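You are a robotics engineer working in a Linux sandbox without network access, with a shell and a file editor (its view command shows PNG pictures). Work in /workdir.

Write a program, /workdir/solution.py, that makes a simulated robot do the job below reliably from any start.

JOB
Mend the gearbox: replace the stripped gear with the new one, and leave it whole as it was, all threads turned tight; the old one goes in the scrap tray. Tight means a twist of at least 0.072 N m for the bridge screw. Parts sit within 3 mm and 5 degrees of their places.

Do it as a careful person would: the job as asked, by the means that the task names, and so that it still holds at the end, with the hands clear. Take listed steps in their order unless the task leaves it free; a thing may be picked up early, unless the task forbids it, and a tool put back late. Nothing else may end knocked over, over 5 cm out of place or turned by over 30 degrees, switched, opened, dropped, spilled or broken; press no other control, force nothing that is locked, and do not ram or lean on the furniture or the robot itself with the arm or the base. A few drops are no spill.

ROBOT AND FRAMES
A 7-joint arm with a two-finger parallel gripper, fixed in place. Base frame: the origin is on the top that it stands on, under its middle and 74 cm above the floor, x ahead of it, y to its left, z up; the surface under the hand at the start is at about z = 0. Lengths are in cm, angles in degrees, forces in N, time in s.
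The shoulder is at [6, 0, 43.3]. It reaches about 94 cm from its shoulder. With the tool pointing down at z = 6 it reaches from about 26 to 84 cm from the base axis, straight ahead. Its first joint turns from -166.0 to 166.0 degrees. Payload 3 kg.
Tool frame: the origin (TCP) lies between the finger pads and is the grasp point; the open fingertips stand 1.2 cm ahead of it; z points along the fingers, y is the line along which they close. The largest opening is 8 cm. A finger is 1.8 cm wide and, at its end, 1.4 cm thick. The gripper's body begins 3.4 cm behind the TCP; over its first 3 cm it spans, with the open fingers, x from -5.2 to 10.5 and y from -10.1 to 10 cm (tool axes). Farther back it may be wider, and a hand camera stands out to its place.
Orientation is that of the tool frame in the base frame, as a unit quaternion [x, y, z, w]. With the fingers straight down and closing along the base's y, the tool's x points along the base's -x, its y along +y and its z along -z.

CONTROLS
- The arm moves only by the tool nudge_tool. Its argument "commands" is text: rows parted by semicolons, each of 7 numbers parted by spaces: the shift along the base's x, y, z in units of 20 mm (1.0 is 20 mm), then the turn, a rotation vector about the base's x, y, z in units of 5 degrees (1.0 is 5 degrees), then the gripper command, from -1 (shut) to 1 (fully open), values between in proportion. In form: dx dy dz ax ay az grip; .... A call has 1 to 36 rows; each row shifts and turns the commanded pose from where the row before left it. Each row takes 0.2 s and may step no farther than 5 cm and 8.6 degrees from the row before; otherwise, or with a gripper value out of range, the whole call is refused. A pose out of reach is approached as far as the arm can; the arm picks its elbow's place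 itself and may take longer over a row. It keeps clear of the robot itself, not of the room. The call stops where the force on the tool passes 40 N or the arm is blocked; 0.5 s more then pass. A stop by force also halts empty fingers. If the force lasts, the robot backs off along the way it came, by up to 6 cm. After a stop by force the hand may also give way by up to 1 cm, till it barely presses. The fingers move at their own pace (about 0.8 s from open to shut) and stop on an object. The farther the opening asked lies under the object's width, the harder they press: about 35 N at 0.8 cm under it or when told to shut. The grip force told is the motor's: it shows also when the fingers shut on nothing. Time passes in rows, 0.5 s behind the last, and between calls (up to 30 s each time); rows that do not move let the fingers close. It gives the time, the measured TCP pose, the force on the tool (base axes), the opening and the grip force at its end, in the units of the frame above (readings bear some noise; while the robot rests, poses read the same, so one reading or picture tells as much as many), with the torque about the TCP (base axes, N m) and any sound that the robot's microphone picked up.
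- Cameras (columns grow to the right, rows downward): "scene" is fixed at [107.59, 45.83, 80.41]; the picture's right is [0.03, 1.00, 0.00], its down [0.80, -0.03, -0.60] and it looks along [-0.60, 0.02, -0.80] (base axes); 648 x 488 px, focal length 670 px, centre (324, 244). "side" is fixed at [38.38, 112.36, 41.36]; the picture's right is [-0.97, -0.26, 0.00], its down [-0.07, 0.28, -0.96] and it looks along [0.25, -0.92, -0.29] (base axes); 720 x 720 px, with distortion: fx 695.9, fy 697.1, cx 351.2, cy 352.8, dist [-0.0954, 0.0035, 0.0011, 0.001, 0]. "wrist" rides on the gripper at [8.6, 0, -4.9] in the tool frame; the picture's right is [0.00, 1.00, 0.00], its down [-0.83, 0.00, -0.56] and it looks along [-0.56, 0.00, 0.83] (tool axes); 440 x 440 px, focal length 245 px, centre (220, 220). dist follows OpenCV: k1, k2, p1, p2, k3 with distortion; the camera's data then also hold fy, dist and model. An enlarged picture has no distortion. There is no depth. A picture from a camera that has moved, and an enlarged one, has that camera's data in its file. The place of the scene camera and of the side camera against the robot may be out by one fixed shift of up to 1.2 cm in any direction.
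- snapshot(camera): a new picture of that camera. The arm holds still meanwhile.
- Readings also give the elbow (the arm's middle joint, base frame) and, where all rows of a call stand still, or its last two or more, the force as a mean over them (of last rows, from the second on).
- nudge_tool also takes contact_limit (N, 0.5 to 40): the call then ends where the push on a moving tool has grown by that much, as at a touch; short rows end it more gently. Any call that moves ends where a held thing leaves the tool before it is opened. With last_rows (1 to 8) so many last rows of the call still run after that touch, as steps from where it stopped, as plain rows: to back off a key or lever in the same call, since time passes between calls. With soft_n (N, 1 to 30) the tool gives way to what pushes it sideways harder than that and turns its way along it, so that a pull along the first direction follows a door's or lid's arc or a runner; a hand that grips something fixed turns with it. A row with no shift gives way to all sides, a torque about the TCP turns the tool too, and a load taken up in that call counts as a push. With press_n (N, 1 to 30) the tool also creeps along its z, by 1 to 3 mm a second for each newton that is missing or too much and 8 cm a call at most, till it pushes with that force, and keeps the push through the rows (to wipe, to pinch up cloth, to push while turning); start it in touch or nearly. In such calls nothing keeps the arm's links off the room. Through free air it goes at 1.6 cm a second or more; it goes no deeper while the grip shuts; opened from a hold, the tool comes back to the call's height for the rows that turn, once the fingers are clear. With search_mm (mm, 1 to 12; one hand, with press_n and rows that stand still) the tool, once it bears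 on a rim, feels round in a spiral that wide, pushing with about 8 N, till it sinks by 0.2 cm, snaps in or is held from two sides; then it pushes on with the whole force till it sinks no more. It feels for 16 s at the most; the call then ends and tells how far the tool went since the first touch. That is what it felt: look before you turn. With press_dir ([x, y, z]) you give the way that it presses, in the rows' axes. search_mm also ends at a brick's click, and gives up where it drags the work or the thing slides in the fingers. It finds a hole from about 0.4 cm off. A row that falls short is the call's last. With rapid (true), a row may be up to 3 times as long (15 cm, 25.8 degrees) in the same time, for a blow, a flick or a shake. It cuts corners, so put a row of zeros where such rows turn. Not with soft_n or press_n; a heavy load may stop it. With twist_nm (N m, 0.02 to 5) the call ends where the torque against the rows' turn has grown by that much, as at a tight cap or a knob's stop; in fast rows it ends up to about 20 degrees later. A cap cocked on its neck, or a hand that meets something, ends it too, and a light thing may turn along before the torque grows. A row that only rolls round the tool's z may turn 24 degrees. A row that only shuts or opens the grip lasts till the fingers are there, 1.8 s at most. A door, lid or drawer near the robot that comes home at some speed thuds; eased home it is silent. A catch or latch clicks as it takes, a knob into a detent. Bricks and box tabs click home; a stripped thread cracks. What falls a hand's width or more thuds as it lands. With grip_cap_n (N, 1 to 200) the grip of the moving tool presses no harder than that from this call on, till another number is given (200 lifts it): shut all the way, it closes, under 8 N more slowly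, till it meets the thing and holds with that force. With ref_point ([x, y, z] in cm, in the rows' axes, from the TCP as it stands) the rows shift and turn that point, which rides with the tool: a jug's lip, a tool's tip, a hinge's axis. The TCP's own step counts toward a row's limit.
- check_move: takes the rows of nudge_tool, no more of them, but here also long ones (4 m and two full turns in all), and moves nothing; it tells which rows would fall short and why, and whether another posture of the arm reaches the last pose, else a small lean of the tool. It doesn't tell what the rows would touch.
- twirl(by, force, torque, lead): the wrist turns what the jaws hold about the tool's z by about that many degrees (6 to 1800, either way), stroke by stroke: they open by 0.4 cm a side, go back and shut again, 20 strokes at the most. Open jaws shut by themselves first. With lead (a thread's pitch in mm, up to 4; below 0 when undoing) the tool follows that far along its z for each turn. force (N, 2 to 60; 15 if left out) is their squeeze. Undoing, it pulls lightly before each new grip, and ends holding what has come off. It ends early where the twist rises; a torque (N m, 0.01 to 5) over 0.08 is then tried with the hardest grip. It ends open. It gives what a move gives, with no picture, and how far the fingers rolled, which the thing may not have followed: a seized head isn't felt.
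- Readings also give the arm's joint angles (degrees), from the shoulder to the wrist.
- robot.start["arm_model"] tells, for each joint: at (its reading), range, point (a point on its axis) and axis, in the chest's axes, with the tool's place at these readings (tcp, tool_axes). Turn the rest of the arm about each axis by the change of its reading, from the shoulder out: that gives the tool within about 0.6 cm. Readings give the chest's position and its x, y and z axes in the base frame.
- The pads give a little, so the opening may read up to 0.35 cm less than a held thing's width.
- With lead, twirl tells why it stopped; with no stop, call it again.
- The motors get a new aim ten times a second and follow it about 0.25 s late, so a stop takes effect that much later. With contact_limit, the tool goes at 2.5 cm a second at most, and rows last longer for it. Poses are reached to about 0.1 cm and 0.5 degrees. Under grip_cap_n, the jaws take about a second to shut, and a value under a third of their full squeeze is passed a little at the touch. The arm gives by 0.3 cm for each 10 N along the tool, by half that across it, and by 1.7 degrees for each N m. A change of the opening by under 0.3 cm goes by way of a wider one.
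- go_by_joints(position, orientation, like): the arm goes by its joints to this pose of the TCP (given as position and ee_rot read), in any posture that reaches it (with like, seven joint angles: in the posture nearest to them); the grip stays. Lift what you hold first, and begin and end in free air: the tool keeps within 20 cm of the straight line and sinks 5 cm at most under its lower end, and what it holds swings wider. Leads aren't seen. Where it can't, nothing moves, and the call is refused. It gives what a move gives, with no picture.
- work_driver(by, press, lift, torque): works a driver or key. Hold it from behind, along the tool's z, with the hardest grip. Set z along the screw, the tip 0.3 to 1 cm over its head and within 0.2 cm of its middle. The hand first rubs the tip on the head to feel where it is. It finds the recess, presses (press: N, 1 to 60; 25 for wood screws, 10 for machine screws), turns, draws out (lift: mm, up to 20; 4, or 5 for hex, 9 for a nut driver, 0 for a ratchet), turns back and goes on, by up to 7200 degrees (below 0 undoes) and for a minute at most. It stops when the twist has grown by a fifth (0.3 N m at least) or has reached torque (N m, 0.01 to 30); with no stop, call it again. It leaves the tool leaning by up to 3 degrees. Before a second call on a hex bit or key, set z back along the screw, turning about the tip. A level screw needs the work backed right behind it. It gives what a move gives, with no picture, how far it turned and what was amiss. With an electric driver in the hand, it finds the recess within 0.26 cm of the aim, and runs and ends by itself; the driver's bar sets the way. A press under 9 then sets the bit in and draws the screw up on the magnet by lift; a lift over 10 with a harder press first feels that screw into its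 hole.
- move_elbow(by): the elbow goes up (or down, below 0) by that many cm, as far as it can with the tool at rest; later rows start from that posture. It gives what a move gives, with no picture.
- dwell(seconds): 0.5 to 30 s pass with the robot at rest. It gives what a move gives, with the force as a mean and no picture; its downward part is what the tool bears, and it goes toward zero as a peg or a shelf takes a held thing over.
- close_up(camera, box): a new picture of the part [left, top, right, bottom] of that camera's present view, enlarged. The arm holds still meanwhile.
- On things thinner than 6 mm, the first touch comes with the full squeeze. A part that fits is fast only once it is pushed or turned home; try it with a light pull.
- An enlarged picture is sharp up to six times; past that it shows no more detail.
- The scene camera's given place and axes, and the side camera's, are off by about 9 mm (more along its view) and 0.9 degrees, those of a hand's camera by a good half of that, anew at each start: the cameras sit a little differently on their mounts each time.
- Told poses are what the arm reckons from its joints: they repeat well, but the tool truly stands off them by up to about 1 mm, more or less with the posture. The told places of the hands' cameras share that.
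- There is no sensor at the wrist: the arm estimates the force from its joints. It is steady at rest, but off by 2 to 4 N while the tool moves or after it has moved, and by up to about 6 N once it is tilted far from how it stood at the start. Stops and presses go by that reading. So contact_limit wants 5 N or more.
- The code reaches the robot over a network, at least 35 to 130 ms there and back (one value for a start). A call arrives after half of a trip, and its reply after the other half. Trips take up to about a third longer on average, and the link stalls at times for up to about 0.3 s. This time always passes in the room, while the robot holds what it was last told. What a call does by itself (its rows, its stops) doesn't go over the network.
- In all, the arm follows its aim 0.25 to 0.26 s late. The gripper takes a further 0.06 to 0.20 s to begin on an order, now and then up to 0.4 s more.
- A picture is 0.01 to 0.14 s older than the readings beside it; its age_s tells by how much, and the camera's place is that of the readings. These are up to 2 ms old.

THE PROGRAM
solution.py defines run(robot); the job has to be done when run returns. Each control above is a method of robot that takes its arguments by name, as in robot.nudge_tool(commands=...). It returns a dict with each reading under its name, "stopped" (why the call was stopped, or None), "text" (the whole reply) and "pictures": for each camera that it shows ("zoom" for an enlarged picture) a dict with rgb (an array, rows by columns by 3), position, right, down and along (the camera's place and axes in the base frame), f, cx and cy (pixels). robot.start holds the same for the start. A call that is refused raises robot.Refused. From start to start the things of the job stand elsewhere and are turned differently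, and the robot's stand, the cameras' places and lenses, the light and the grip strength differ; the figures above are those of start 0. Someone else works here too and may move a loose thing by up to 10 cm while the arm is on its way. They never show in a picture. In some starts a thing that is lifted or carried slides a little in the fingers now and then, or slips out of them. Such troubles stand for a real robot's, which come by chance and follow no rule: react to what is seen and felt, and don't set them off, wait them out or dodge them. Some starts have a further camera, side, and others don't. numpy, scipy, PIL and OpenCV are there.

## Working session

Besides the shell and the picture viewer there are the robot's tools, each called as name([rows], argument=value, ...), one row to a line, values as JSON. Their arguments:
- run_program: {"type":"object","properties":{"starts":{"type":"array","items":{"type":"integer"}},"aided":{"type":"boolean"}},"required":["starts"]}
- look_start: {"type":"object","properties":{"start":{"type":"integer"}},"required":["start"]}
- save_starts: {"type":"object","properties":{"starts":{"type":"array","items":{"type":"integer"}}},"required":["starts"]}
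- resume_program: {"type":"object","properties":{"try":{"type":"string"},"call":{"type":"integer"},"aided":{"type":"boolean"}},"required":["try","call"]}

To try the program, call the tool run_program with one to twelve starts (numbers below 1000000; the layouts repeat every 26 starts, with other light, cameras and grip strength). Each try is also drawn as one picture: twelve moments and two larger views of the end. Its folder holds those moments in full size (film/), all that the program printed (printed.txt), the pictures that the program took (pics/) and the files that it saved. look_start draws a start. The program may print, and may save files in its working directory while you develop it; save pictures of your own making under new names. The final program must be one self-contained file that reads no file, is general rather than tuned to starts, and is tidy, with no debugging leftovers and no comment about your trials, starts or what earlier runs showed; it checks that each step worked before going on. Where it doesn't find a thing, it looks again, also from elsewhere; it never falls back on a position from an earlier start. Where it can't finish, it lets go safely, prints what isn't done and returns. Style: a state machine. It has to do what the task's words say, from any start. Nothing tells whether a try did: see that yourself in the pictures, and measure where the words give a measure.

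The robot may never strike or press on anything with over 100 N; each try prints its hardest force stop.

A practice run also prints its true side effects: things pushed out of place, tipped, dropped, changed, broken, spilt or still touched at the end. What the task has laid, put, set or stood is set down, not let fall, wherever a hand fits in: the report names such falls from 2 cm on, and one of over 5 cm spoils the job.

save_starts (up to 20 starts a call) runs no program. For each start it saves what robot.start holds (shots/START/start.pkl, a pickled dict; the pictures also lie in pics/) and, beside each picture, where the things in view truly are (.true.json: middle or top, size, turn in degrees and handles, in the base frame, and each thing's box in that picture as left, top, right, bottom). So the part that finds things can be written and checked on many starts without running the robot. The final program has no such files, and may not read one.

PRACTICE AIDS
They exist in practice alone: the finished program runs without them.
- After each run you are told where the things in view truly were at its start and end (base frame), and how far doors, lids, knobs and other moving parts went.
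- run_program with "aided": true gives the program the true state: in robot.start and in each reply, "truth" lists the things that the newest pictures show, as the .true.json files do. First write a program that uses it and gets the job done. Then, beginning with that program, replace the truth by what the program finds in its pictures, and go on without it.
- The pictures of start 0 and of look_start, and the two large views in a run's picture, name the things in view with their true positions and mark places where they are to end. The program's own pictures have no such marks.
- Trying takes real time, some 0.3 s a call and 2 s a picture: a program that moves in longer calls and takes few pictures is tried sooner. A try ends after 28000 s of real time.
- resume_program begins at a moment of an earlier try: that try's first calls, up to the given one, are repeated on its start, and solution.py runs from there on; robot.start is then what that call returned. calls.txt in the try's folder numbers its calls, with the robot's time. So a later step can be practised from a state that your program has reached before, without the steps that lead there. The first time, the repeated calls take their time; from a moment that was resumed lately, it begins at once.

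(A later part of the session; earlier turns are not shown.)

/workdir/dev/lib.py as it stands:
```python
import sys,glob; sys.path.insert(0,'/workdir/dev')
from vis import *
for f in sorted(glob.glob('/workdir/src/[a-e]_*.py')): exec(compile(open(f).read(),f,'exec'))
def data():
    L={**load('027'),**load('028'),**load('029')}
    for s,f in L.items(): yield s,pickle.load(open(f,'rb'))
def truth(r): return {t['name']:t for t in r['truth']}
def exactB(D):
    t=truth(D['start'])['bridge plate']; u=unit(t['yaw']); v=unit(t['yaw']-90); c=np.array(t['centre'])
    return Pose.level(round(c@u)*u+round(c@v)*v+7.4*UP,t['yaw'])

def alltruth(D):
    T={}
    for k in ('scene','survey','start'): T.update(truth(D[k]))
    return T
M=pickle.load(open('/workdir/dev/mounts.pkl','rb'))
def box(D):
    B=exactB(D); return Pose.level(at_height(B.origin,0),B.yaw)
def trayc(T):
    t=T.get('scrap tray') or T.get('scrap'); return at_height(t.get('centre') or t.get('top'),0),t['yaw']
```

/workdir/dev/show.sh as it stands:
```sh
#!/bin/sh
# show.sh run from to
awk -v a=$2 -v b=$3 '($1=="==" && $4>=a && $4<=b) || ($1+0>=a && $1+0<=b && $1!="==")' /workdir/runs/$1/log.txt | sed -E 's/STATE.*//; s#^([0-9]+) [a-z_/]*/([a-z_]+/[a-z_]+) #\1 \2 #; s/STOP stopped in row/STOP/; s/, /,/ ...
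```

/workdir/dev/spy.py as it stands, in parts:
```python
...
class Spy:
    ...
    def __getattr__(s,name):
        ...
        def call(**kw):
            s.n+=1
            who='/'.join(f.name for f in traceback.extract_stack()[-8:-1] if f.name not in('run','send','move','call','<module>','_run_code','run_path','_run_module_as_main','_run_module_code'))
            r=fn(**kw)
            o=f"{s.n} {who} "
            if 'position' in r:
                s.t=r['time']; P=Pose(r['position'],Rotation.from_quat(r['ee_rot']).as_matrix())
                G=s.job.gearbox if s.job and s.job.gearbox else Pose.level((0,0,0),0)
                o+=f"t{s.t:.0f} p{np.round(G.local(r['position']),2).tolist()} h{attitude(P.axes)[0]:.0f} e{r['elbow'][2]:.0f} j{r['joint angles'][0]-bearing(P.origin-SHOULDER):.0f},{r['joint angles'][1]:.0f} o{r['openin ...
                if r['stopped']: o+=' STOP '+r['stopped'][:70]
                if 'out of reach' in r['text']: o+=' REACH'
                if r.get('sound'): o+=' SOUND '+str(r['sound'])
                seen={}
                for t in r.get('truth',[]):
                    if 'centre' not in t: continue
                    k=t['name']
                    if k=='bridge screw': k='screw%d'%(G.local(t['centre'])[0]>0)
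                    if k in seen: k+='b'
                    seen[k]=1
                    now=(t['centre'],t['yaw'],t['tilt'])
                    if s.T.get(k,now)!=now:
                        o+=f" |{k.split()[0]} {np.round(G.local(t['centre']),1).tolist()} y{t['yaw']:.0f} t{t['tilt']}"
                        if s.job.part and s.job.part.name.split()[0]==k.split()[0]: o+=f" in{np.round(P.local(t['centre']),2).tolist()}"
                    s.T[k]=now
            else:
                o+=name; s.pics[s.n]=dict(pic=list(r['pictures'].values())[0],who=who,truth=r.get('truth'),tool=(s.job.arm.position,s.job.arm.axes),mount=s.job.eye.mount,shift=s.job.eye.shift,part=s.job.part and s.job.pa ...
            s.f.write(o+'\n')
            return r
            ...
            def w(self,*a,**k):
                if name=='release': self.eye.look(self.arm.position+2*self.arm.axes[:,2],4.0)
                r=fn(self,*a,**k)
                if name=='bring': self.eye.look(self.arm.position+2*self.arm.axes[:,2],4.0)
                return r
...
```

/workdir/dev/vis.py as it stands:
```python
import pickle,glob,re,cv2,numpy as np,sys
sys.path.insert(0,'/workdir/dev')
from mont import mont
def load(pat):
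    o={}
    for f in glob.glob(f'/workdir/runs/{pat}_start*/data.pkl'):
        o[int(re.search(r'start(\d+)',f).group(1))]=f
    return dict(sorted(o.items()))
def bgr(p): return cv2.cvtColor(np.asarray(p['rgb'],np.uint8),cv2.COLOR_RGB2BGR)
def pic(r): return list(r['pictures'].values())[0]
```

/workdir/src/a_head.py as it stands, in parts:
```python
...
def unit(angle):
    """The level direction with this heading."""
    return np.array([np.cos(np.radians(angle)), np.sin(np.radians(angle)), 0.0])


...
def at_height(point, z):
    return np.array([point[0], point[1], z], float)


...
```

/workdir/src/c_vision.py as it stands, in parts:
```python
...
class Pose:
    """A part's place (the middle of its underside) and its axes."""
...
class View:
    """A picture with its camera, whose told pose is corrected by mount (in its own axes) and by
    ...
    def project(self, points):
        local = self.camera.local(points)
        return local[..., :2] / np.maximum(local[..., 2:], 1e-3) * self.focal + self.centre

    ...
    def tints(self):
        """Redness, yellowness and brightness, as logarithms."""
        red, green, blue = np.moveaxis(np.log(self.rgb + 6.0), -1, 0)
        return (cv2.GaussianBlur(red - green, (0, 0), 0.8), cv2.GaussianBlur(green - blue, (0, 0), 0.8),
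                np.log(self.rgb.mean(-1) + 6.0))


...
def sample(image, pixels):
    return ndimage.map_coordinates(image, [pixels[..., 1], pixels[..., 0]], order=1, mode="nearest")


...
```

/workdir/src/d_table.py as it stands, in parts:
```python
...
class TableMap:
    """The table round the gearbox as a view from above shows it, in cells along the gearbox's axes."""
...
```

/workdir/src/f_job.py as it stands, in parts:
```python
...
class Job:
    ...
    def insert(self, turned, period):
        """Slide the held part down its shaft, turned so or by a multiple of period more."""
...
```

run_program(starts=[1,2,3,4,5,6,7,9,10,11,13,19], aided=true)

```text
start 1: the program crashed; ended at 1 s after 1 calls; force stops 0; side effects: none; picture: runs/034_start1/film.png
truly, at the start (base frame, cm): steel pinion middle [63.5, 34.1, 5.8], turned 135.0 degrees; new gear middle [82.6, 23.7, 1.6], turned 38.0 degrees; brass gear middle [58.1, 39.5, 6.3], turned 135.0 degrees; bridge plate middle [60.8, 36.8, 7.7], turned 135.0 degrees; bridge screw middle [66.4, 31.2, 7.6], turned 135.0 degrees; bridge screw middle [55.2, 42.4, 7.6], turned 135.0 degrees; stripped gear middle [60.7, 36.6, 5.8], turned 135.0 degrees; scrap top [62.1, 18.2, 0.4], turned -170.0 degrees; label roll middle [67.2, -24.7, 13.5], turned 135.0 degrees; label printer power switch middle [49.4, -36.4, 16.9], turned to 0.0 degrees (shut 0.0, open 90.0); leaflet middle [39.8, 11.5, 13.3], turned 133.0 degrees; label printer print key middle [51.8, -40.0, 16.7], slid to -0.0 (shut 0.0, open 0.2)
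truly, at the end (base frame, cm): steel pinion middle [63.5, 34.1, 5.8], turned 135.0 degrees; new gear middle [82.6, 23.7, 1.6], turned 38.0 degrees; brass gear middle [58.1, 39.5, 6.3], turned 135.0 degrees; bridge plate middle [60.8, 36.8, 7.7], turned 135.0 degrees; bridge screw middle [66.4, 31.2, 7.6], turned 135.0 degrees; bridge screw middle [55.2, 42.4, 7.6], turned 135.0 degrees; stripped gear middle [60.7, 36.6, 5.8], turned 135.0 degrees; scrap top [62.1, 18.2, 0.4], turned -170.0 degrees; label roll middle [67.2, -24.7, 13.5], turned 135.0 degrees; label printer power switch middle [49.4, -36.4, 16.9], turned to 0.0 degrees (shut 0.0, open 90.0); leaflet middle [39.8, 11.5, 13.3], turned 133.0 degrees; label printer print key middle [51.8, -40.0, 16.7], slid to -0.0 (shut 0.0, open 0.2)
truly, parts that move: label printer power switch turns from 0 (shut) to 90 (open) degrees: 0 at the start, 0 to 0 on the way, 0 at the end; label printer print key slides from 0 (shut) to 2 (open) mm: -0 at the start, -0 to -0 on the way, -0 at the end
t 0.8 calls 1
Traceback (most recent call last):
  File "solution.py", line 1036, in run
    try: job.run()
         ~~~~~~~^^
  File "solution.py", line 1043, in _exp
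    self.find_gearbox()
    ~~~~~~~~~~~~~~~~~^^
  File "solution.py", line 1024, in wrapped
    spy.f.write(f'== {name} call {spy.n} t {spy.t} STATE {_state(job)}\n'); return fn(self)
                                                                                   ~~^^^^^^
  File "solution.py", line 620, in find_gearbox
    self.rise(CROSSING_HEIGHT)
    ~~~~~~~~~^^^^^^^^^^^^^^^^^
  File "solution.py", line 702, in rise
    self.must(self.arm.move(at_height(self.arm.aim, max(self.arm.aim[2], z)), step=2.0),
              ~~~~~~~~~~~~~^^^^^^^^^^^^^^^^^^^^^^^^^^^^^^^^^^^^^^^^^^^^^^^^^^^^^^^^^^^^
  File "solution.py", line 138, in move
    return self.send(self.plan(point, heading, lean, width, step, spin, hold), **options)
           ~~~~~~~~~^^^^^^^^^^^^^^^^^^^^^^^^^^^^^^^^^^^^^^^^^^^^^^^^^^^^^^^^^^^^^^^^^^^^^
  File "solution.py", line 129, in send
    reply = self.read(self.robot.nudge_tool(commands="; ".join(rows[first:first + 36]),
                      ~~~~~~~~~~~~~~~~~~~~~^^^^^^^^^^^^^^^^^^^^^^^^^^^^^^^^^^^^^^^^^^^^
  File "solution.py", line 1005, in call
    now=(t['centre'],t['yaw'],t['tilt'])
                     ~^^^^^^^
KeyError: 'yaw'

start 2: the program ran to its end; ended at 151 s after 91 calls; force stops 0; side effects: gd new is still touched; picture: runs/034_start2/film.png
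truly, at the start (base frame, cm): steel pinion middle [52.9, 37.6, 5.8], turned 135.0 degrees; new gear middle [74.2, 32.3, 1.6], turned -7.0 degrees; brass gear middle [47.5, 43.0, 6.3], turned 135.0 degrees; bridge plate middle [50.2, 40.3, 7.7], turned 135.0 degrees; bridge screw middle [55.8, 34.7, 7.6], turned 135.0 degrees; bridge screw middle [44.6, 45.9, 7.6], turned 135.0 degrees; stripped gear middle [50.0, 40.1, 5.8], turned 135.0 degrees; scrap top [64.4, 18.3, 0.4], turned 135.0 degrees; leaflet middle [33.5, 14.6, 13.3], turned 124.0 degrees; label roll middle [56.6, -21.2, 13.5], turned 135.0 degrees; scrap tray middle [64.4, 18.3, 1.4], turned 135.0 degrees
truly, at the end (base frame, cm): steel pinion middle [52.9, 37.6, 5.8], turned 135.0 degrees; new gear middle [74.4, 32.2, 1.6], turned 2.0 degrees; brass gear middle [47.5, 43.0, 6.3], turned 135.0 degrees; bridge plate middle [50.2, 40.3, 7.7], turned 135.0 degrees; bridge screw middle [55.8, 34.7, 7.6], turned 135.0 degrees; bridge screw middle [44.6, 45.9, 7.6], turned 135.0 degrees; stripped gear middle [50.0, 40.1, 5.8], turned 135.0 degrees; scrap top [64.4, 18.3, 0.4], turned 135.0 degrees; scrap tray middle [64.4, 18.3, 1.4], turned 135.0 degrees; leaflet middle [33.5, 14.6, 13.3], turned 124.0 degrees
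2 the new gear does not come down
t 150.4 calls 91

start 3: the program ran to its end; ended at 82 s after 38 calls; force stops 0; side effects: gd leaflet is still touched; picture: runs/034_start3/film.png
truly, at the start (base frame, cm): steel pinion middle [45.8, 37.6, 5.8], turned 135.0 degrees; new gear middle [66.1, 35.8, 1.6], turned -7.0 degrees; brass gear middle [40.4, 43.0, 6.3], turned 135.0 degrees; bridge plate middle [43.1, 40.3, 7.7], turned 135.0 degrees; bridge screw middle [48.7, 34.7, 7.6], turned 135.0 degrees; bridge screw middle [37.5, 45.9, 7.6], turned 135.0 degrees; stripped gear middle [43.0, 40.1, 5.8], turned 135.0 degrees; scrap top [56.1, 20.4, 0.4], turned -3.0 degrees; leaflet middle [24.6, 20.1, 13.3], turned 134.0 degrees; scrap tray middle [56.1, 20.4, 1.4], turned -3.0 degrees; cross screwdriver middle [31.3, 51.3, 1.5], turned -135.0 degrees
truly, at the end (base frame, cm): steel pinion middle [45.8, 37.6, 5.8], turned 135.0 degrees; new gear middle [66.1, 35.8, 1.6], turned -7.0 degrees; brass gear middle [40.4, 43.0, 6.3], turned 135.0 degrees; bridge plate middle [43.1, 40.3, 7.7], turned 135.0 degrees; bridge screw middle [48.7, 34.7, 7.6], turned 135.0 degrees; bridge screw middle [37.5, 45.9, 7.6], turned 135.0 degrees; stripped gear middle [43.0, 40.1, 5.8], turned 135.0 degrees; scrap top [56.1, 20.4, 0.4], turned -3.0 degrees; scrap tray middle [56.1, 20.4, 1.4], turned -3.0 degrees; cross screwdriver middle [31.3, 51.3, 1.5], turned -135.0 degrees; leaflet middle [24.2, 20.3, 13.3], turned 134.0 degrees
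0 the fingers do not get round the new gear
1 the fingers do not get round the new gear
2 the fingers do not get round the new gear
t 82.1 calls 38

start 4: the program ran to its end; ended at 149 s after 94 calls; force stops 0; side effects: none; picture: runs/034_start4/film.png
truly, at the start (base frame, cm): steel pinion middle [52.9, 37.6, 5.8], turned 135.0 degrees; new gear middle [79.3, 38.5, 1.6], turned 25.0 degrees; brass gear middle [47.5, 43.0, 6.3], turned 135.0 degrees; bridge plate middle [50.2, 40.3, 7.7], turned 135.0 degrees; bridge screw middle [55.8, 34.7, 7.6], turned 135.0 degrees; bridge screw middle [44.6, 45.9, 7.6], turned 135.0 degrees; stripped gear middle [50.0, 40.1, 5.8], turned 135.0 degrees; scrap top [72.5, 26.2, 0.4], turned -50.0 degrees; leaflet middle [27.7, 24.2, 13.3], turned 139.0 degrees; scrap tray middle [72.5, 26.2, 1.4], turned -50.0 degrees
truly, at the end (base frame, cm): steel pinion middle [52.9, 37.6, 5.8], turned 135.0 degrees; new gear middle [79.4, 38.3, 1.6], turned 33.0 degrees; brass gear middle [47.5, 43.0, 6.3], turned 135.0 degrees; bridge plate middle [50.2, 40.3, 7.7], turned 135.0 degrees; bridge screw middle [55.8, 34.7, 7.6], turned 135.0 degrees; bridge screw middle [44.6, 45.9, 7.6], turned 135.0 degrees; stripped gear middle [50.0, 40.1, 5.8], turned 135.0 degrees; scrap top [72.5, 26.2, 0.4], turned -50.0 degrees; scrap tray middle [72.5, 26.2, 1.4], turned -50.0 degrees
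t 149.0 calls 94

start 5: the program crashed; ended at 1 s after 1 calls; force stops 0; side effects: none; picture: runs/034_start5/film.png
truly, at the start (base frame, cm): steel pinion middle [45.8, 51.8, 5.8], turned 135.0 degrees; new gear middle [43.8, 65.3, 1.6], turned 6.0 degrees; brass gear middle [40.4, 57.1, 6.3], turned 135.0 degrees; bridge plate middle [43.1, 54.4, 7.7], turned 135.0 degrees; bridge screw middle [48.7, 48.9, 7.6], turned 135.0 degrees; bridge screw middle [37.5, 60.0, 7.6], turned 135.0 degrees; stripped gear middle [43.0, 54.3, 5.8], turned 135.0 degrees; scrap top [71.1, 46.8, 0.4], turned 23.0 degrees; label roll middle [49.5, -7.1, 13.5], turned 135.0 degrees; leaflet middle [18.0, 31.9, 13.3], turned 123.0 degrees; label printer power switch middle [31.8, -18.7, 16.9], turned to 0.0 degrees (shut 0.0, open 90.0)
truly, at the end (base frame, cm): steel pinion middle [45.8, 51.8, 5.8], turned 135.0 degrees; new gear middle [43.8, 65.3, 1.6], turned 6.0 degrees; brass gear middle [40.4, 57.1, 6.3], turned 135.0 degrees; bridge plate middle [43.1, 54.4, 7.7], turned 135.0 degrees; bridge screw middle [48.7, 48.9, 7.6], turned 135.0 degrees; bridge screw middle [37.5, 60.0, 7.6], turned 135.0 degrees; stripped gear middle [43.0, 54.3, 5.8], turned 135.0 degrees; scrap top [71.1, 46.8, 0.4], turned 23.0 degrees; label roll middle [49.5, -7.1, 13.5], turned 135.0 degrees; leaflet middle [18.0, 31.9, 13.3], turned 123.0 degrees; label printer power switch middle [31.8, -18.7, 16.9], turned to 0.0 degrees (shut 0.0, open 90.0)
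truly, parts that move: label printer power switch turns from 0 (shut) to 90 (open) degrees: 0 at the start, 0 to 0 on the way, 0 at the end
t 0.8 calls 1
Traceback (most recent call last):
  File "solution.py", line 1036, in run
    try: job.run()
         ~~~~~~~^^
  File "solution.py", line 1043, in _exp
    self.find_gearbox()
    ~~~~~~~~~~~~~~~~~^^
  File "solution.py", line 1024, in wrapped
    spy.f.write(f'== {name} call {spy.n} t {spy.t} STATE {_state(job)}\n'); return fn(self)
                                                                                   ~~^^^^^^
  File "solution.py", line 620, in find_gearbox
    self.rise(CROSSING_HEIGHT)
    ~~~~~~~~~^^^^^^^^^^^^^^^^^
  File "solution.py", line 702, in rise
    self.must(self.arm.move(at_height(self.arm.aim, max(self.arm.aim[2], z)), step=2.0),
              ~~~~~~~~~~~~~^^^^^^^^^^^^^^^^^^^^^^^^^^^^^^^^^^^^^^^^^^^^^^^^^^^^^^^^^^^^
  File "solution.py", line 138, in move
    return self.send(self.plan(point, heading, lean, width, step, spin, hold), **options)
           ~~~~~~~~~^^^^^^^^^^^^^^^^^^^^^^^^^^^^^^^^^^^^^^^^^^^^^^^^^^^^^^^^^^^^^^^^^^^^^
  File "solution.py", line 129, in send
    reply = self.read(self.robot.nudge_tool(commands="; ".join(rows[first:first + 36]),
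                      ~~~~~~~~~~~~~~~~~~~~~^^^^^^^^^^^^^^^^^^^^^^^^^^^^^^^^^^^^^^^^^^^^
  File "solution.py", line 1005, in call
    now=(t['centre'],t['yaw'],t['tilt'])
                     ~^^^^^^^
KeyError: 'yaw'

start 6: the program ran to its end; ended at 145 s after 91 calls; force stops 0; side effects: none; picture: runs/034_start6/film.png
truly, at the start (base frame, cm): steel pinion middle [52.9, 37.6, 5.8], turned 135.0 degrees; new gear middle [70.8, 39.0, 1.6], turned 15.0 degrees; brass gear middle [47.5, 43.0, 6.3], turned 135.0 degrees; bridge plate middle [50.2, 40.3, 7.7], turned 135.0 degrees; bridge screw middle [55.8, 34.7, 7.6], turned 135.0 degrees; bridge screw middle [44.6, 45.9, 7.6], turned 135.0 degrees; stripped gear middle [50.0, 40.1, 5.8], turned 135.0 degrees; scrap top [65.1, 25.2, 0.4], turned 130.0 degrees; leaflet middle [24.9, 23.2, 13.3], turned 124.0 degrees; scrap tray middle [65.1, 25.2, 1.4], turned 130.0 degrees; cross screwdriver middle [36.6, 52.7, 1.5], turned -125.0 degrees
truly, at the end (base frame, cm): steel pinion middle [52.9, 37.6, 5.8], turned 135.0 degrees; new gear middle [70.8, 39.1, 1.6], turned 16.0 degrees; brass gear middle [47.5, 43.0, 6.3], turned 135.0 degrees; bridge plate middle [50.2, 40.3, 7.7], turned 135.0 degrees; bridge screw middle [55.8, 34.7, 7.6], turned 135.0 degrees; bridge screw middle [44.6, 45.9, 7.6], turned 135.0 degrees; stripped gear middle [50.0, 40.1, 5.8], turned 135.0 degrees; scrap top [65.1, 25.2, 0.4], turned 130.0 degrees; scrap tray middle [65.1, 25.2, 1.4], turned 130.0 degrees; cross screwdriver middle [36.6, 52.7, 1.5], turned -125.0 degrees
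t 144.6 calls 91

start 7: the program crashed; ended at 1 s after 1 calls; force stops 0; side effects: none; picture: runs/034_start7/film.png
truly, at the start (base frame, cm): steel pinion middle [60.0, 44.7, 5.8], turned 135.0 degrees; new gear middle [67.2, 49.1, 1.6], turned -72.0 degrees; brass gear middle [54.6, 50.1, 6.3], turned 135.0 degrees; bridge plate middle [57.3, 47.4, 7.7], turned 135.0 degrees; bridge screw middle [62.9, 41.8, 7.6], turned 135.0 degrees; bridge screw middle [51.7, 53.0, 7.6], turned 135.0 degrees; stripped gear middle [57.1, 47.2, 5.8], turned 135.0 degrees; scrap top [78.6, 37.2, 0.4], turned 135.0 degrees; leaflet middle [37.4, 26.6, 13.3], turned 137.0 degrees; label roll middle [63.6, -14.1, 13.5], turned 135.0 degrees; label printer power switch middle [45.9, -25.8, 16.9], turned to 0.0 degrees (shut 0.0, open 90.0)
truly, at the end (base frame, cm): steel pinion middle [60.0, 44.7, 5.8], turned 135.0 degrees; new gear middle [67.2, 49.1, 1.6], turned -72.0 degrees; brass gear middle [54.6, 50.1, 6.3], turned 135.0 degrees; bridge plate middle [57.3, 47.4, 7.7], turned 135.0 degrees; bridge screw middle [62.9, 41.8, 7.6], turned 135.0 degrees; bridge screw middle [51.7, 53.0, 7.6], turned 135.0 degrees; stripped gear middle [57.1, 47.2, 5.8], turned 135.0 degrees; scrap top [78.6, 37.2, 0.4], turned 135.0 degrees; leaflet middle [37.4, 26.6, 13.3], turned 137.0 degrees; label roll middle [63.6, -14.1, 13.5], turned 135.0 degrees; label printer power switch middle [45.9, -25.8, 16.9], turned to 0.0 degrees (shut 0.0, open 90.0)
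truly, parts that move: label printer power switch turns from 0 (shut) to 90 (open) degrees: 0 at the start, 0 to 0 on the way, 0 at the end
t 1.0 calls 1
Traceback (most recent call last):
  File "solution.py", line 1036, in run
    try: job.run()
         ~~~~~~~^^
  File "solution.py", line 1043, in _exp
    self.find_gearbox()
    ~~~~~~~~~~~~~~~~~^^
  File "solution.py", line 1024, in wrapped
    spy.f.write(f'== {name} call {spy.n} t {spy.t} STATE {_state(job)}\n'); return fn(self)
                                                                                   ~~^^^^^^
  File "solution.py", line 620, in find_gearbox
    self.rise(CROSSING_HEIGHT)
    ~~~~~~~~~^^^^^^^^^^^^^^^^^
  File "solution.py", line 702, in rise
    self.must(self.arm.move(at_height(self.arm.aim, max(self.arm.aim[2], z)), step=2.0),
              ~~~~~~~~~~~~~^^^^^^^^^^^^^^^^^^^^^^^^^^^^^^^^^^^^^^^^^^^^^^^^^^^^^^^^^^^^
  File "solution.py", line 138, in move
    return self.send(self.plan(point, heading, lean, width, step, spin, hold), **options)
           ~~~~~~~~~^^^^^^^^^^^^^^^^^^^^^^^^^^^^^^^^^^^^^^^^^^^^^^^^^^^^^^^^^^^^^^^^^^^^^
  File "solution.py", line 129, in send
    reply = self.read(self.robot.nudge_tool(commands="; ".join(rows[first:first + 36]),
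                      ~~~~~~~~~~~~~~~~~~~~~^^^^^^^^^^^^^^^^^^^^^^^^^^^^^^^^^^^^^^^^^^^^
  File "solution.py", line 1005, in call
    now=(t['centre'],t['yaw'],t['tilt'])
                     ~^^^^^^^
KeyError: 'yaw'

start 9: the program ran to its end; ended at 153 s after 91 calls; force stops 0; side effects: none; picture: runs/034_start9/film.png
truly, at the start (base frame, cm): steel pinion middle [67.0, 37.6, 5.8], turned 135.0 degrees; new gear middle [69.7, 45.6, 1.6], turned -125.0 degrees; brass gear middle [61.7, 43.0, 6.3], turned 135.0 degrees; bridge plate middle [64.3, 40.3, 7.7], turned 135.0 degrees; bridge screw middle [69.9, 34.7, 7.6], turned 135.0 degrees; bridge screw middle [58.8, 45.9, 7.6], turned 135.0 degrees; stripped gear middle [64.2, 40.1, 5.8], turned 135.0 degrees; scrap top [73.1, 14.6, 0.4], turned 121.0 degrees; leaflet middle [46.9, 13.5, 13.3], turned 134.0 degrees; cross screwdriver middle [45.4, 47.6, 1.5], turned -120.0 degrees
truly, at the end (base frame, cm): steel pinion middle [67.0, 37.6, 5.8], turned 135.0 degrees; new gear middle [69.8, 45.7, 1.6], turned -122.0 degrees; brass gear middle [61.7, 43.0, 6.3], turned 135.0 degrees; bridge plate middle [64.3, 40.3, 7.7], turned 135.0 degrees; bridge screw middle [69.9, 34.7, 7.6], turned 135.0 degrees; bridge screw middle [58.8, 45.9, 7.6], turned 135.0 degrees; stripped gear middle [64.2, 40.1, 5.8], turned 135.0 degrees; scrap top [73.1, 14.6, 0.4], turned 121.0 degrees; cross screwdriver middle [45.4, 47.6, 1.5], turned -120.0 degrees; scrap tray middle [73.1, 14.6, 1.4], turned 121.0 degrees; leaflet middle [46.9, 13.5, 13.3], turned 134.0 degrees
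t 152.7 calls 91

start 10: the program ran to its end; ended at 168 s after 92 calls; force stops 0; side effects: none; picture: runs/034_start10/film.png
truly, at the start (base frame, cm): steel pinion middle [52.9, 30.5, 5.8], turned 135.0 degrees; new gear middle [54.4, 40.2, 1.6], turned 173.0 degrees; brass gear middle [47.5, 35.9, 6.3], turned 135.0 degrees; bridge plate middle [50.2, 33.2, 7.7], turned 135.0 degrees; bridge screw middle [55.8, 27.6, 7.6], turned 135.0 degrees; bridge screw middle [44.6, 38.8, 7.6], turned 135.0 degrees; stripped gear middle [50.0, 33.1, 5.8], turned 135.0 degrees; scrap top [56.9, 5.6, 0.4], turned 143.0 degrees; leaflet middle [27.7, 18.7, 13.3], turned 134.0 degrees; cross screwdriver middle [40.6, 54.7, 1.5], turned -148.0 degrees
truly, at the end (base frame, cm): steel pinion middle [52.9, 30.5, 5.8], turned 135.0 degrees; new gear middle [54.1, 40.6, 1.6], turned 172.0 degrees; brass gear middle [47.5, 35.9, 6.3], turned 135.0 degrees; bridge plate middle [50.2, 33.2, 7.7], turned 135.0 degrees; bridge screw middle [55.8, 27.6, 7.6], turned 135.0 degrees; bridge screw middle [44.6, 38.8, 7.6], turned 135.0 degrees; stripped gear middle [50.0, 33.1, 5.8], turned 135.0 degrees; scrap top [56.9, 5.6, 0.4], turned 143.0 degrees; cross screwdriver middle [40.6, 54.7, 1.5], turned -148.0 degrees; leaflet middle [27.7, 18.7, 13.3], turned 134.0 degrees; scrap tray middle [56.9, 5.6, 1.4], turned 143.0 degrees
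t 168.1 calls 92

start 11: the program ran to its end; ended at 153 s after 90 calls; force stops 0; side effects: none; picture: runs/034_start11/film.png
truly, at the start (base frame, cm): steel pinion middle [63.5, 34.1, 5.8], turned 135.0 degrees; new gear middle [82.6, 32.4, 1.6], turned -172.0 degrees; brass gear middle [58.1, 39.5, 6.3], turned 135.0 degrees; bridge plate middle [60.8, 36.8, 7.7], turned 135.0 degrees; bridge screw middle [66.4, 31.2, 7.6], turned 135.0 degrees; bridge screw middle [55.2, 42.4, 7.6], turned 135.0 degrees; stripped gear middle [60.7, 36.6, 5.8], turned 135.0 degrees; scrap top [62.5, 16.5, 0.4], turned 97.0 degrees; cross screwdriver middle [43.6, 49.3, 1.5], turned -157.0 degrees; leaflet middle [37.8, 10.9, 13.3], turned 130.0 degrees
truly, at the end (base frame, cm): steel pinion middle [63.5, 34.1, 5.8], turned 135.0 degrees; new gear middle [82.6, 32.5, 1.6], turned -177.0 degrees; brass gear middle [58.1, 39.5, 6.3], turned 135.0 degrees; bridge plate middle [60.8, 36.8, 7.7], turned 135.0 degrees; bridge screw middle [66.4, 31.2, 7.6], turned 135.0 degrees; bridge screw middle [55.2, 42.4, 7.6], turned 135.0 degrees; stripped gear middle [60.7, 36.6, 5.8], turned 135.0 degrees; scrap top [62.5, 16.5, 0.4], turned 97.0 degrees; scrap tray middle [62.5, 16.5, 1.4], turned 97.0 degrees; cross screwdriver middle [43.6, 49.3, 1.5], turned -157.0 degrees
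t 152.5 calls 90

start 13: the program ran to its end; ended at 144 s after 89 calls; force stops 0; side effects: none; picture: runs/034_start13/film.png
truly, at the start (base frame, cm): steel pinion middle [60.0, 44.7, 5.8], turned 135.0 degrees; new gear middle [59.9, 56.9, 1.6], turned 86.0 degrees; brass gear middle [54.6, 50.1, 6.3], turned 135.0 degrees; bridge plate middle [57.3, 47.4, 7.7], turned 135.0 degrees; bridge screw middle [62.9, 41.8, 7.6], turned 135.0 degrees; bridge screw middle [51.7, 53.0, 7.6], turned 135.0 degrees; stripped gear middle [57.1, 47.2, 5.8], turned 135.0 degrees; scrap top [75.4, 30.4, 0.4], turned 158.0 degrees; leaflet middle [41.6, 22.7, 13.3], turned 152.0 degrees; cross screwdriver middle [48.1, 58.5, 1.5], turned -130.0 degrees
truly, at the end (base frame, cm): steel pinion middle [60.0, 44.7, 5.8], turned 135.0 degrees; new gear middle [59.8, 57.1, 1.6], turned 82.0 degrees; brass gear middle [54.6, 50.1, 6.3], turned 135.0 degrees; bridge plate middle [57.3, 47.4, 7.7], turned 135.0 degrees; bridge screw middle [62.9, 41.8, 7.6], turned 135.0 degrees; bridge screw middle [51.7, 53.0, 7.6], turned 135.0 degrees; stripped gear middle [57.1, 47.2, 5.8], turned 135.0 degrees; scrap top [75.4, 30.4, 0.4], turned 158.0 degrees; cross screwdriver middle [48.1, 58.5, 1.5], turned -130.0 degrees; scrap tray middle [75.4, 30.4, 1.4], turned 158.0 degrees; leaflet middle [41.6, 22.7, 13.3], turned 152.0 degrees
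t 143.7 calls 89

start 19: the program ran to its end; ended at 123 s after 74 calls; force stops 0; side effects: none; picture: runs/034_start19/film.png
truly, at the start (base frame, cm): steel pinion middle [52.9, 30.5, 5.8], turned 135.0 degrees; new gear middle [73.6, 28.1, 1.6], turned -46.0 degrees; brass gear middle [47.5, 35.9, 6.3], turned 135.0 degrees; bridge plate middle [50.2, 33.2, 7.7], turned 135.0 degrees; bridge screw middle [55.8, 27.6, 7.6], turned 135.0 degrees; bridge screw middle [44.6, 38.8, 7.6], turned 135.0 degrees; stripped gear middle [50.0, 33.1, 5.8], turned 135.0 degrees; scrap top [63.8, 16.0, 0.4], turned 134.0 degrees; leaflet middle [36.0, 9.0, 13.3], turned 149.0 degrees; scrap tray middle [63.8, 16.0, 1.4], turned 134.0 degrees; cross screwdriver middle [37.9, 52.3, 1.5], turned -132.0 degrees
truly, at the end (base frame, cm): steel pinion middle [52.9, 30.5, 5.8], turned 135.0 degrees; new gear middle [73.5, 28.1, 1.6], turned -51.0 degrees; brass gear middle [47.5, 35.9, 6.3], turned 135.0 degrees; bridge plate middle [50.2, 33.2, 7.7], turned 135.0 degrees; bridge screw middle [55.8, 27.6, 7.6], turned 135.0 degrees; bridge screw middle [44.6, 38.8, 7.6], turned 135.0 degrees; stripped gear middle [50.0, 33.1, 5.8], turned 135.0 degrees; scrap top [63.8, 16.0, 0.4], turned 134.0 degrees; scrap tray middle [63.8, 16.0, 1.4], turned 134.0 degrees; leaflet middle [36.1, 9.5, 13.3], turned 149.0 degrees; cross screwdriver middle [37.9, 52.3, 1.5], turned -132.0 degrees
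2 the fingers do not get round the new gear
t 123.4 calls 74
```

```bash
cd /workdir; sed -i "s/if 'centre' not in t: continue/if 'centre' not in t or 'yaw' not in t or 'tilt' not in t: continue/" dev/spy.py; python3 dev/summ.py 034 | cut -c1-700; dev/show.sh 034_start3 0 40 150
```

```text
034_start1 elbow 99 
034_start2 elbow 44 25:new MOVED[-22.6,-11.1,1.6] t0; 85:_exp/travel new slid[0.1,0.0,0.7] t1 z11.3; 91:lower STOP
034_start3 elbow 36 21:REACH; 21:leaflet MOVED[-1.1,27.6,13.3] t0; 23:leaflet MOVED[-1.0,27.6,13.3] t0; 29:REACH; 29:leaflet MOVED[-0.9,27.6,13.3] t0; 31:leaflet MOVED[-0.8,27.6,13.3] t0; 38:REACH; 38:leaflet MOVED[-0.7,27.7,13.3] t0
034_start4 elbow 36 24:new MOVED[-22.0,-19.2,1.6] t0; 28:_exp/travel new slid[0.1,-0.2,0.0] t18 z11.8; 31:_exp/travel new slid[-0.1,0.2,-0.1] t0 z11.9; 55:_exp/travel new slid[0.1,-0.1,-0.0] t18 z11.8; 58:_exp/travel new slid[-0.1,0.2,0.0] t0 z11.8; 82:_exp/travel new slid[0.1,-0.1,0.0] t17 z11.8; 85:_exp/travel new slid[-0.2,0.1,0.0] t1 z11.7
034_start5 elbow 99 
034_start6 elbow 44 
034_start7 elbow 99 
034_start9 elbow 42 23:new MOVED[0.1,-7.7,1.6] t0; 27:_exp/travel new slid[-0.0,-0.1,0.1] t7 z11.9; 30:_exp/travel new slid[-0.0,-0.0,-0.0] t0 z11.9; 54:_exp/travel new slid[0.0,0.1,-0.0] t7 z11.9; 57:_exp/travel new slid[-0.0,-0.1,-0.0] t0 z12.0; 79:_exp/travel new slid[-0.1,0.0,0.0] t7 z12.0; 82:_exp/travel new slid[0.0,0.0,0.1] t0 z11.9
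034_start10 elbow 55 24:new MOVED[2.0,-7.9,1.6] t0
034_start11 elbow 36 27:_exp/travel new slid[0.0,-0.0,0.1] t18 z11.7; 30:_exp/travel new slid[-0.0,0.1,-0.1] t0 z11.8; 53:_exp/travel new slid[0.0,-0.0,0.1] t18 z11.7; 56:_exp/travel new slid[0.0,0.1,-0.1] t0 z11.8; 79:_exp/travel new slid[0.0,-0.0,-0.0] t18 z11.7; 82:_exp/travel new slid[-0.1,-0.0,-0.0] t1 z11.8
034_start13 elbow 42 27:_exp/travel new slid[-0.0,-0.0,-0.0] t7 z11.9; 30:_exp/travel new slid[0.0,-0.0,-0.0] t0 z11.9; 53:_exp/travel new slid[0.1,-0.0,-0.0] t7 z11.9; 56:_exp/travel new slid[-0.1,0.0,0.0] t0 z11.9; 78:_exp/travel new slid[0.1,-0.1,-0.0] t7 z11.9; 81:_exp/travel new slid[0.0,0.1,-0.0] t0 z11.9
034_start19 elbow 38 23:new MOVED[-20.3,-12.7,1.6] t0; 72:leaflet MOVED[-6.8,27.3,13.3] t0; 74:lower STOP-blocked; 74:leaflet MOVED[-6.6,26.9,13.3] t0
== find_gearbox call 0 t 0 
1 find_gearbox/rise t1 p[39.51,28.18,34.0] h180 e76 j-2,-11 o7.99 F[1,0,0]
2 wrapped/find_gearbox snapshot
3 overlook/rise t2 p[39.52,28.18,33.96] h180 e76 j-2,-11 o7.99 F[1,-1,0]
4 overlook/swing t8 p[36.11,33.01,36.01] h47 e76 j5,-18 o7.99 F[-1,2,-2]
5 overlook/look close_up
6 measure_gearbox/travel t11 p[41.13,38.91,16.94] h45 e69 j18,24 o7.99 F[0,0,0]
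7 measure_gearbox/look close_up
8 measure_gearbox/travel t14 p[43.3,41.04,17.91] h-45 e67 j34,30 o7.99 F[0,0,0]
9 measure_gearbox/look close_up
10 measure_gearbox/travel t18 p[45.48,43.24,17.02] h-135 e62 j46,43 o7.99 F[0,-1,0]
11 measure_gearbox/look close_up
12 measure_gearbox/travel t21 p[43.3,40.99,17.91] h135 e61 j60,48 o7.99 F[0,0,-1]
13 measure_gearbox/look close_up
14 overlook/rise t24 p[0.21,-0.45,33.99] h135 e68 j75,37 o7.99 F[0,0,-2] |screw1 [7.8,0.1,7.6] y135 t0
15 overlook/swing t30 p[-0.4,10.4,36.02] h47 e76 j6,-18 o7.99 F[-1,1,-1]
16 overlook/look close_up
17 inspect/travel t36 p[-18.3,-7.86,13.95] h31 e46 j116,-80 o7.99 F[0,2,-2]
18 inspect/look close_up
19 pick/travel t38 p[-19.57,-12.78,13.98] h16 e44 j132,-83 o3.1 F[0,0,0]
20 travel/settle t40 p[-19.57,-12.8,5.58] h16 e37 j133,-98 o3.1 F[0,-1,-2]
21 pick/lower t42 p[-19.59,-12.62,4.2] h16 e37 j133,-98 o3.1 F[1,0,0] REACH |leaflet [-1.1,27.6,13.3] y134 t0
22 overlook/rise t46 p[-19.61,-12.55,33.98] h16 e52 j129,-73 o7.99 F[-1,-2,-2]
23 overlook/swing t50 p[-0.38,10.4,35.98] h48 e76 j5,-18 o7.99 F[0,3,-2] |leaflet [-1.0,27.6,13.3] y134 t0
24 overlook/look close_up
25 inspect/travel t56 p[-18.34,-7.9,13.98] h31 e46 j116,-80 o7.99 F[-2,0,-2]
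26 inspect/look close_up
27 pick/travel t58 p[-19.48,-12.84,13.98] h16 e44 j132,-83 o3.1 F[-1,0,-2]
28 travel/settle t60 p[-19.52,-12.83,5.61] h16 e37 j133,-98 o3.1 F[0,0,0]
29 pick/lower t62 p[-19.61,-12.66,4.47] h16 e37 j133,-98 o3.1 F[-1,-1,0] REACH |leaflet [-0.9,27.6,13.3] y134 t0
30 overlook/rise t65 p[-19.55,-12.61,33.89] h16 e52 j129,-73 o7.99 F[-1,1,-1]
31 overlook/swing t69 p[-0.38,10.46,35.93] h47 e76 j4,-18 o7.99 F[0,0,-3] |leaflet [-0.8,27.6,13.3] y134 t0
32 overlook/look close_up
33 inspect/travel t76 p[-18.46,-7.96,13.95] h31 e46 j116,-80 o7.99 F[0,0,-2]
34 inspect/look close_up
35 pick/travel t77 p[-19.61,-12.9,14.0] h16 e44 j132,-84 o3.06 F[0,-1,-1]
36 travel/settle t79 p[-19.69,-12.93,5.56] h16 e37 j133,-98 o3.06 F[0,0,-1]
37 travel/settle t80 p[-19.64,-12.82,5.55] h16 e37 j133,-98 o3.06 F[0,1,-1]
38 pick/lower t82 p[-19.67,-12.65,4.21] h16 e36 j133,-99 o3.06 F[0,0,0] REACH |leaflet [-0.7,27.7,13.3] y134 t0
```

```bash
cd /workdir && dev/show.sh 034_start2 76 95 170; dev/show.sh 034_start10 20 34 170
```

```text
76 pick/lower t128 p[-22.81,-11.14,3.53] h25 e44 j2,74 o3.08 F[0,1,2]
77 pick/settle t129 p[-22.81,-11.14,3.54] h25 e44 j2,74 o3.08 F[1,1,1]
78 _exp/pick t131 p[-22.81,-11.15,3.55] h25 e44 j2,74 o1.41 F[1,1,1] |new [-22.8,-11.0,1.6] y3 t0
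79 _exp/pick t132 p[-22.79,-11.12,4.49] h25 e45 j2,72 o1.41 F[0,2,-1] |new [-22.7,-10.9,2.5] y3 t0 in[-0.26,-0.03,1.99]
80 pick/rise t134 p[-22.83,-11.11,13.91] h25 e52 j3,59 o1.41 F[0,3,-1] |new [-22.8,-11.0,12.0] y3 t0 in[-0.17,-0.03,1.91]
81 _exp/look close_up
82 _exp/travel t137 p[-0.08,-0.03,14.0] h-48 e64 j18,38 o1.41 F[0,1,-1] |new [0.2,0.0,12.0] y-70 t1 in[-0.23,0.06,2.0]
83 _exp t140 p[-0.07,-0.03,13.98] h-48 e64 j18,38 o1.41 F[0,1,0]
84 _exp/look close_up
85 _exp/travel t143 p[-22.85,-11.04,13.97] h25 e52 j3,59 o1.38 F[-2,1,0] |new [-22.8,-10.9,11.3] y2 t1 in[-0.17,0.02,2.67]
86 _exp/look close_up
87 bring/travel t145 p[-22.83,-11.04,13.97] h25 e52 j3,59 o1.38 F[-2,1,0]
88 travel/settle t146 p[-22.9,-11.13,5.13] h25 e46 j3,71 o1.38 F[-3,1,0] |new [-22.8,-11.0,2.5] y2 t1 in[-0.24,-0.09,2.62]
89 travel/settle t147 p[-22.86,-11.11,4.91] h25 e45 j3,72 o1.38 F[-1,2,0] |new [-22.8,-11.0,2.3] y2 t0 in[-0.18,-0.05,2.61]
90 travel/settle t148 p[-22.79,-11.21,5.08] h25 e46 j3,71 o1.38 F[-1,1,-1] |new [-22.7,-11.1,2.4] y2 t1 in[-0.23,-0.06,2.68]
91 set_down/lower t150 p[-22.81,-11.36,4.16] h25 e45 j3,73 o1.38 F[-4,-2,14] STOP 9: the force on the tool changed by as much as was aske |new [-22.7,-11.2,1.6] y2 t0 in[
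20 travel/settle t42 p[2.03,-7.86,5.4] h35 e56 j-10,52 o3.16 F[-1,0,2]
21 travel/settle t43 p[2.03,-7.86,5.56] h35 e57 j-10,51 o3.16 F[-1,0,1]
22 pick/lower t45 p[1.99,-7.88,3.54] h35 e55 j-10,54 o3.16 F[0,1,3]
23 pick/settle t46 p[1.98,-7.89,3.55] h35 e55 j-10,54 o3.16 F[0,1,2]
24 _exp/pick t48 p[1.98,-7.89,3.55] h35 e55 j-10,54 o1.48 F[-1,1,2] |new [2.0,-7.9,1.6] y174 t0
25 _exp/pick t50 p[2.01,-7.87,4.52] h35 e56 j-10,53 o1.48 F[0,2,-1] |new [2.0,-7.9,2.5] y174 t0 in[-0.0,-0.0,2.02]
26 pick/rise t51 p[2.01,-7.81,13.96] h35 e62 j-13,40 o1.48 F[-1,2,-2] |new [1.9,-7.8,12.0] y174 t0 in[-0.0,0.07,1.96]
27 _exp/look close_up
28 _exp/travel t54 p[-0.01,0.12,13.98] h-53 e66 j4,31 o1.48 F[1,0,0] |new [-0.0,0.1,12.0] y86 t0 in[0.01,0.0,1.98]
29 _exp t57 p[-0.02,0.12,13.97] h-53 e66 j4,31 o1.48 F[1,0,0]
30 _exp/look close_up
31 _exp/travel t60 p[1.99,-7.83,14.01] h35 e62 j-13,40 o1.48 F[-2,0,1] |new [1.9,-7.8,12.0] y174 t0 in[-0.02,0.06,2.01]
32 _exp/look close_up
33 bring/travel t62 p[1.99,-7.83,14.0] h35 e62 j-13,40 o1.48 F[-2,1,1]
34 travel/settle t64 p[2.03,-7.82,5.04] h35 e56 j-11,52 o1.48 F[-1,1,1] |new [2.0,-7.7,3.0] y174 t0 in[-0.09,0.04,2.04]
```

```bash
cd /workdir && python3 - <<'EOF'
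import pickle,numpy as np,cv2
P=pickle.load(open('runs/034_start2/pics.pkl','rb'))
print({k:(v['who'],v['pic']['rgb'].shape) for k,v in P.items() if k>70})
ks=[k for k,v in P.items() if v['part'] and k>70]
ims=[cv2.resize(P[k]['pic']['rgb'],(500,500)) for k in ks]
cv2.imwrite('dev/m1.png',np.hstack(ims)[...,::-1]); print(ks)
EOF
```

```text
{72: ('_exp/find_gear/inspect/look', (440, 440, 3)), 81: ('_exp/look', (440, 440, 3)), 84: ('_exp/look', (440, 440, 3)), 86: ('_exp/look', (440, 440, 3))}
[81, 84, 86]
```

View /workdir/dev/m1.png

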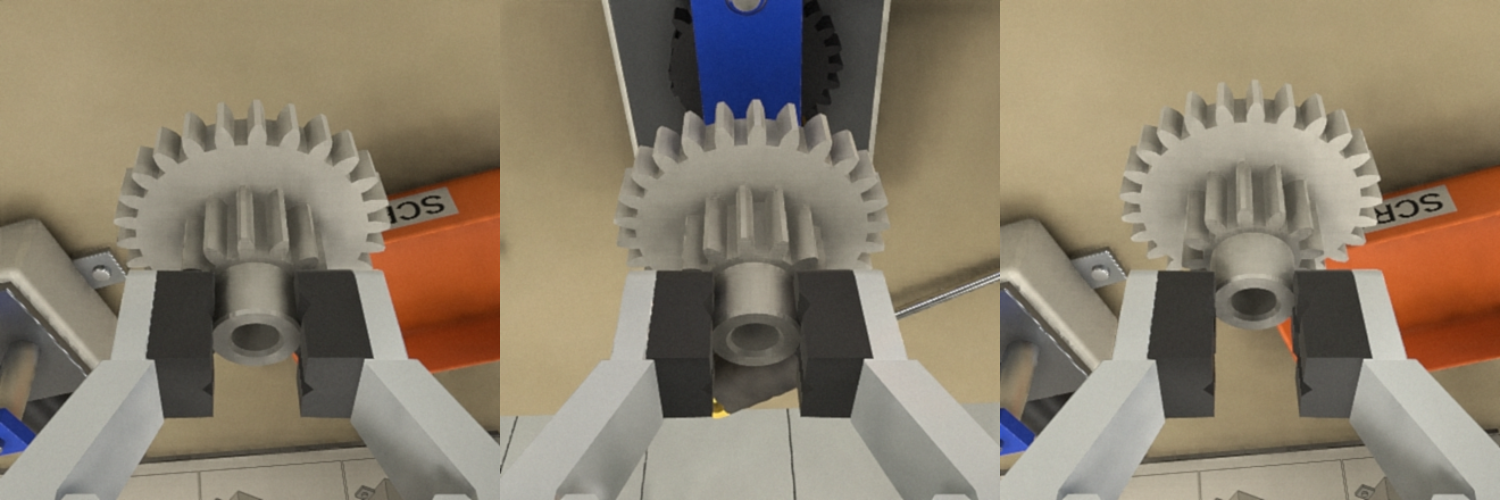

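```bash
cd /workdir && cat > dev/t8.py <<'EOF'
import sys; sys.path.insert(0,'/workdir/dev')
from lib import *
ims=[]
for run in ('032_start0','032_start8','032_start12','032_start3'):
    P=pickle.load(open(f'/workdir/runs/{run}/pics.pkl','rb'))
    for k,v in P.items():
        if 'survey' in v['who'] and v['truth']:
            T={t['name']:t for t in v['truth']}
            if 'stripped gear' not in T: continue
            c=np.array(T['stripped gear']['centre'])
            view=View(v['pic'],v['mount'],v['shift']); m=TableMap(view,Pose(*v['gearbox']))
            z=c[2]-1.6+0.8
            pts=np.array([at_height(c,z)+r*unit(a) for r in (1.8,2.0,2.2) for a in range(0,360,15)])
            col=np.array([sample(i,view.project(pts))-t for i,t in zip(view.tints(),m.table)])
            print(run,k,v['who'].split('/')[-4:-2],c[2],np.round(np.percentile(col,[10,50,90],axis=1).T,2).tolist(),np.round(m.table,2))
    ims.append(v['pic']['rgb'] if 'survey' in v['who'] else [w for w in P.values() if 'survey' in w['who']][-1]['pic']['rgb'])
cv2.imwrite('/workdir/dev/m1.png',np.hstack(ims)[...,::-1])
EOF
python3 dev/t8.py
```

```text
032_start0 202 ['park', 'survey'] 5.8 [[-0.61, -0.45, -0.05], [-1.07, -0.96, -0.21], [-1.44, -0.47, -0.36]] [0.07 0.22 5.01]
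032_start0 229 ['park', 'survey'] 5.8 [[-0.09, -0.07, 0.13], [-0.21, -0.2, 0.53], [-1.27, -1.08, -0.68]] [0.07 0.21 5.02]
032_start0 251 ['scrap_old_gear', 'survey'] 5.8 [[-0.1, -0.08, -0.07], [-0.22, -0.2, -0.18], [-1.18, -1.04, -0.92]] [0.07 0.21 5.04]
032_start0 276 ['find_gear', 'survey'] 2.0 [[-0.04, 0.07, 0.34], [-0.21, -0.16, -0.01], [-1.14, -1.01, -0.8]] [0.07 0.22 4.99]
032_start0 301 ['find_gear', 'survey'] 2.0 [[-0.04, 0.08, 0.32], [-0.2, -0.16, -0.04], [-1.14, -1.02, -0.82]] [0.07 0.22 4.95]
032_start0 318 ['find_gear', 'survey'] 2.0 [[-0.04, 0.08, 0.34], [-0.2, -0.16, -0.02], [-1.15, -1.03, -0.85]] [0.07 0.22 5.01]
032_start0 345 ['find_bridge', 'survey'] 2.0 [[-0.04, 0.07, 0.33], [-0.2, -0.16, -0.01], [-1.15, -1.02, -0.87]] [0.07 0.21 5.03]
032_start0 608 ['finish', 'survey'] 2.0 [[-0.04, 0.06, 0.31], [-0.2, -0.16, -0.03], [-1.12, -0.98, -0.84]] [0.07 0.22 5.01]
032_start8 195 ['park', 'survey'] 5.8 [[-0.58, -0.39, -0.07], [-1.09, -0.94, -0.22], [-1.54, -0.49, -0.38]] [0.09 0.25 4.85]
032_start8 214 ['park', 'survey'] 5.8 [[-0.08, -0.07, 0.14], [-0.22, -0.2, 0.52], [-1.31, -1.05, -0.68]] [0.09 0.25 4.84]
032_start8 241 ['scrap_old_gear', 'survey'] 5.8 [[-0.09, -0.08, -0.07], [-0.22, -0.21, -0.21], [-1.19, -1.08, -0.95]] [0.09 0.25 4.81]
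032_start8 265 ['find_gear', 'survey'] 2.0 [[-0.06, -0.01, 0.23], [-0.21, -0.2, -0.07], [-0.95, -0.83, -0.7]] [0.09 0.25 4.82]
032_start8 288 ['find_gear', 'survey'] 2.0 [[-0.06, -0.01, 0.21], [-0.21, -0.2, -0.07], [-0.98, -0.85, -0.74]] [0.09 0.25 4.84]
032_start8 317 ['find_bridge', 'survey'] 2.0 [[-0.06, -0.01, 0.22], [-0.21, -0.2, -0.07], [-0.97, -0.85, -0.73]] [0.09 0.25 4.85]
032_start8 591 ['finish', 'survey'] 2.0 [[-0.05, -0.0, 0.22], [-0.22, -0.2, -0.05], [-0.98, -0.85, -0.73]] [0.09 0.25 4.86]
032_start12 193 ['park', 'survey'] 5.8 [[-0.57, -0.39, -0.07], [-1.07, -0.89, -0.2], [-1.31, -0.41, -0.27]] [0.04 0.17 5.  ]
032_start12 220 ['park', 'survey'] 5.8 [[-0.09, -0.07, 0.13], [-0.21, -0.19, 0.5], [-1.14, -0.97, -0.6]] [0.04 0.18 4.93]
032_start12 243 ['scrap_old_gear', 'survey'] 5.8 [[-0.09, -0.08, -0.06], [-0.21, -0.19, -0.17], [-1.05, -0.95, -0.89]] [0.04 0.17 5.01]
032_start12 266 ['find_gear', 'survey'] 2.0 [[-0.06, -0.01, 0.23], [-0.21, -0.18, -0.05], [-1.03, -0.92, -0.76]] [0.04 0.17 5.01]
032_start12 294 ['find_gear', 'survey'] 2.0 [[-0.06, -0.0, 0.25], [-0.21, -0.18, -0.05], [-1.04, -0.94, -0.75]] [0.04 0.17 4.93]
032_start12 323 ['find_bridge', 'survey'] 2.0 [[-0.06, -0.01, 0.24], [-0.21, -0.17, -0.02], [-1.03, -0.91, -0.75]] [0.04 0.18 4.91]
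032_start12 622 ['finish', 'survey'] 2.0 [[-0.06, -0.01, 0.23], [-0.21, -0.19, -0.05], [-1.05, -0.93, -0.79]] [0.04 0.18 4.91]
032_start3 202 ['park', 'survey'] 5.8 [[-0.57, -0.4, -0.06], [-1.06, -0.95, -0.21], [-1.36, -0.45, -0.34]] [0.09 0.21 4.99]
032_start3 229 ['park', 'survey'] 5.8 [[-0.08, -0.07, 0.14], [-0.22, -0.2, 0.5], [-1.15, -1.05, -0.64]] [0.09 0.22 4.82]
032_start3 256 ['scrap_old_gear', 'survey'] 5.8 [[-0.08, -0.08, -0.07], [-0.21, -0.2, -0.2], [-1.1, -0.97, -0.87]] [0.09 0.21 4.9 ]
032_start3 281 ['find_gear', 'survey'] 2.0 [[-0.05, 0.02, 0.32], [-0.21, -0.18, -0.03], [-1.11, -0.98, -0.82]] [0.09 0.21 4.91]
032_start3 307 ['find_gear', 'survey'] 2.0 [[-0.04, 0.03, 0.31], [-0.2, -0.18, -0.04], [-1.24, -1.1, -0.92]] [0.09 0.21 4.91]
032_start3 332 ['find_gear', 'survey'] 2.0 [[-0.05, 0.03, 0.31], [-0.21, -0.18, -0.01], [-1.19, -1.05, -0.87]] [0.09 0.21 4.96]
032_start3 334 ['find_gear', 'survey'] 2.0 [[-0.05, 0.02, 0.31], [-0.21, -0.18, -0.0], [-1.19, -1.05, -0.86]] [0.09 0.21 5.03]
032_start3 336 ['find_gear', 'survey'] 2.0 [[-0.05, 0.02, 0.32], [-0.2, -0.18, -0.01], [-1.19, -1.05, -0.86]] [0.09 0.21 5.01]
```

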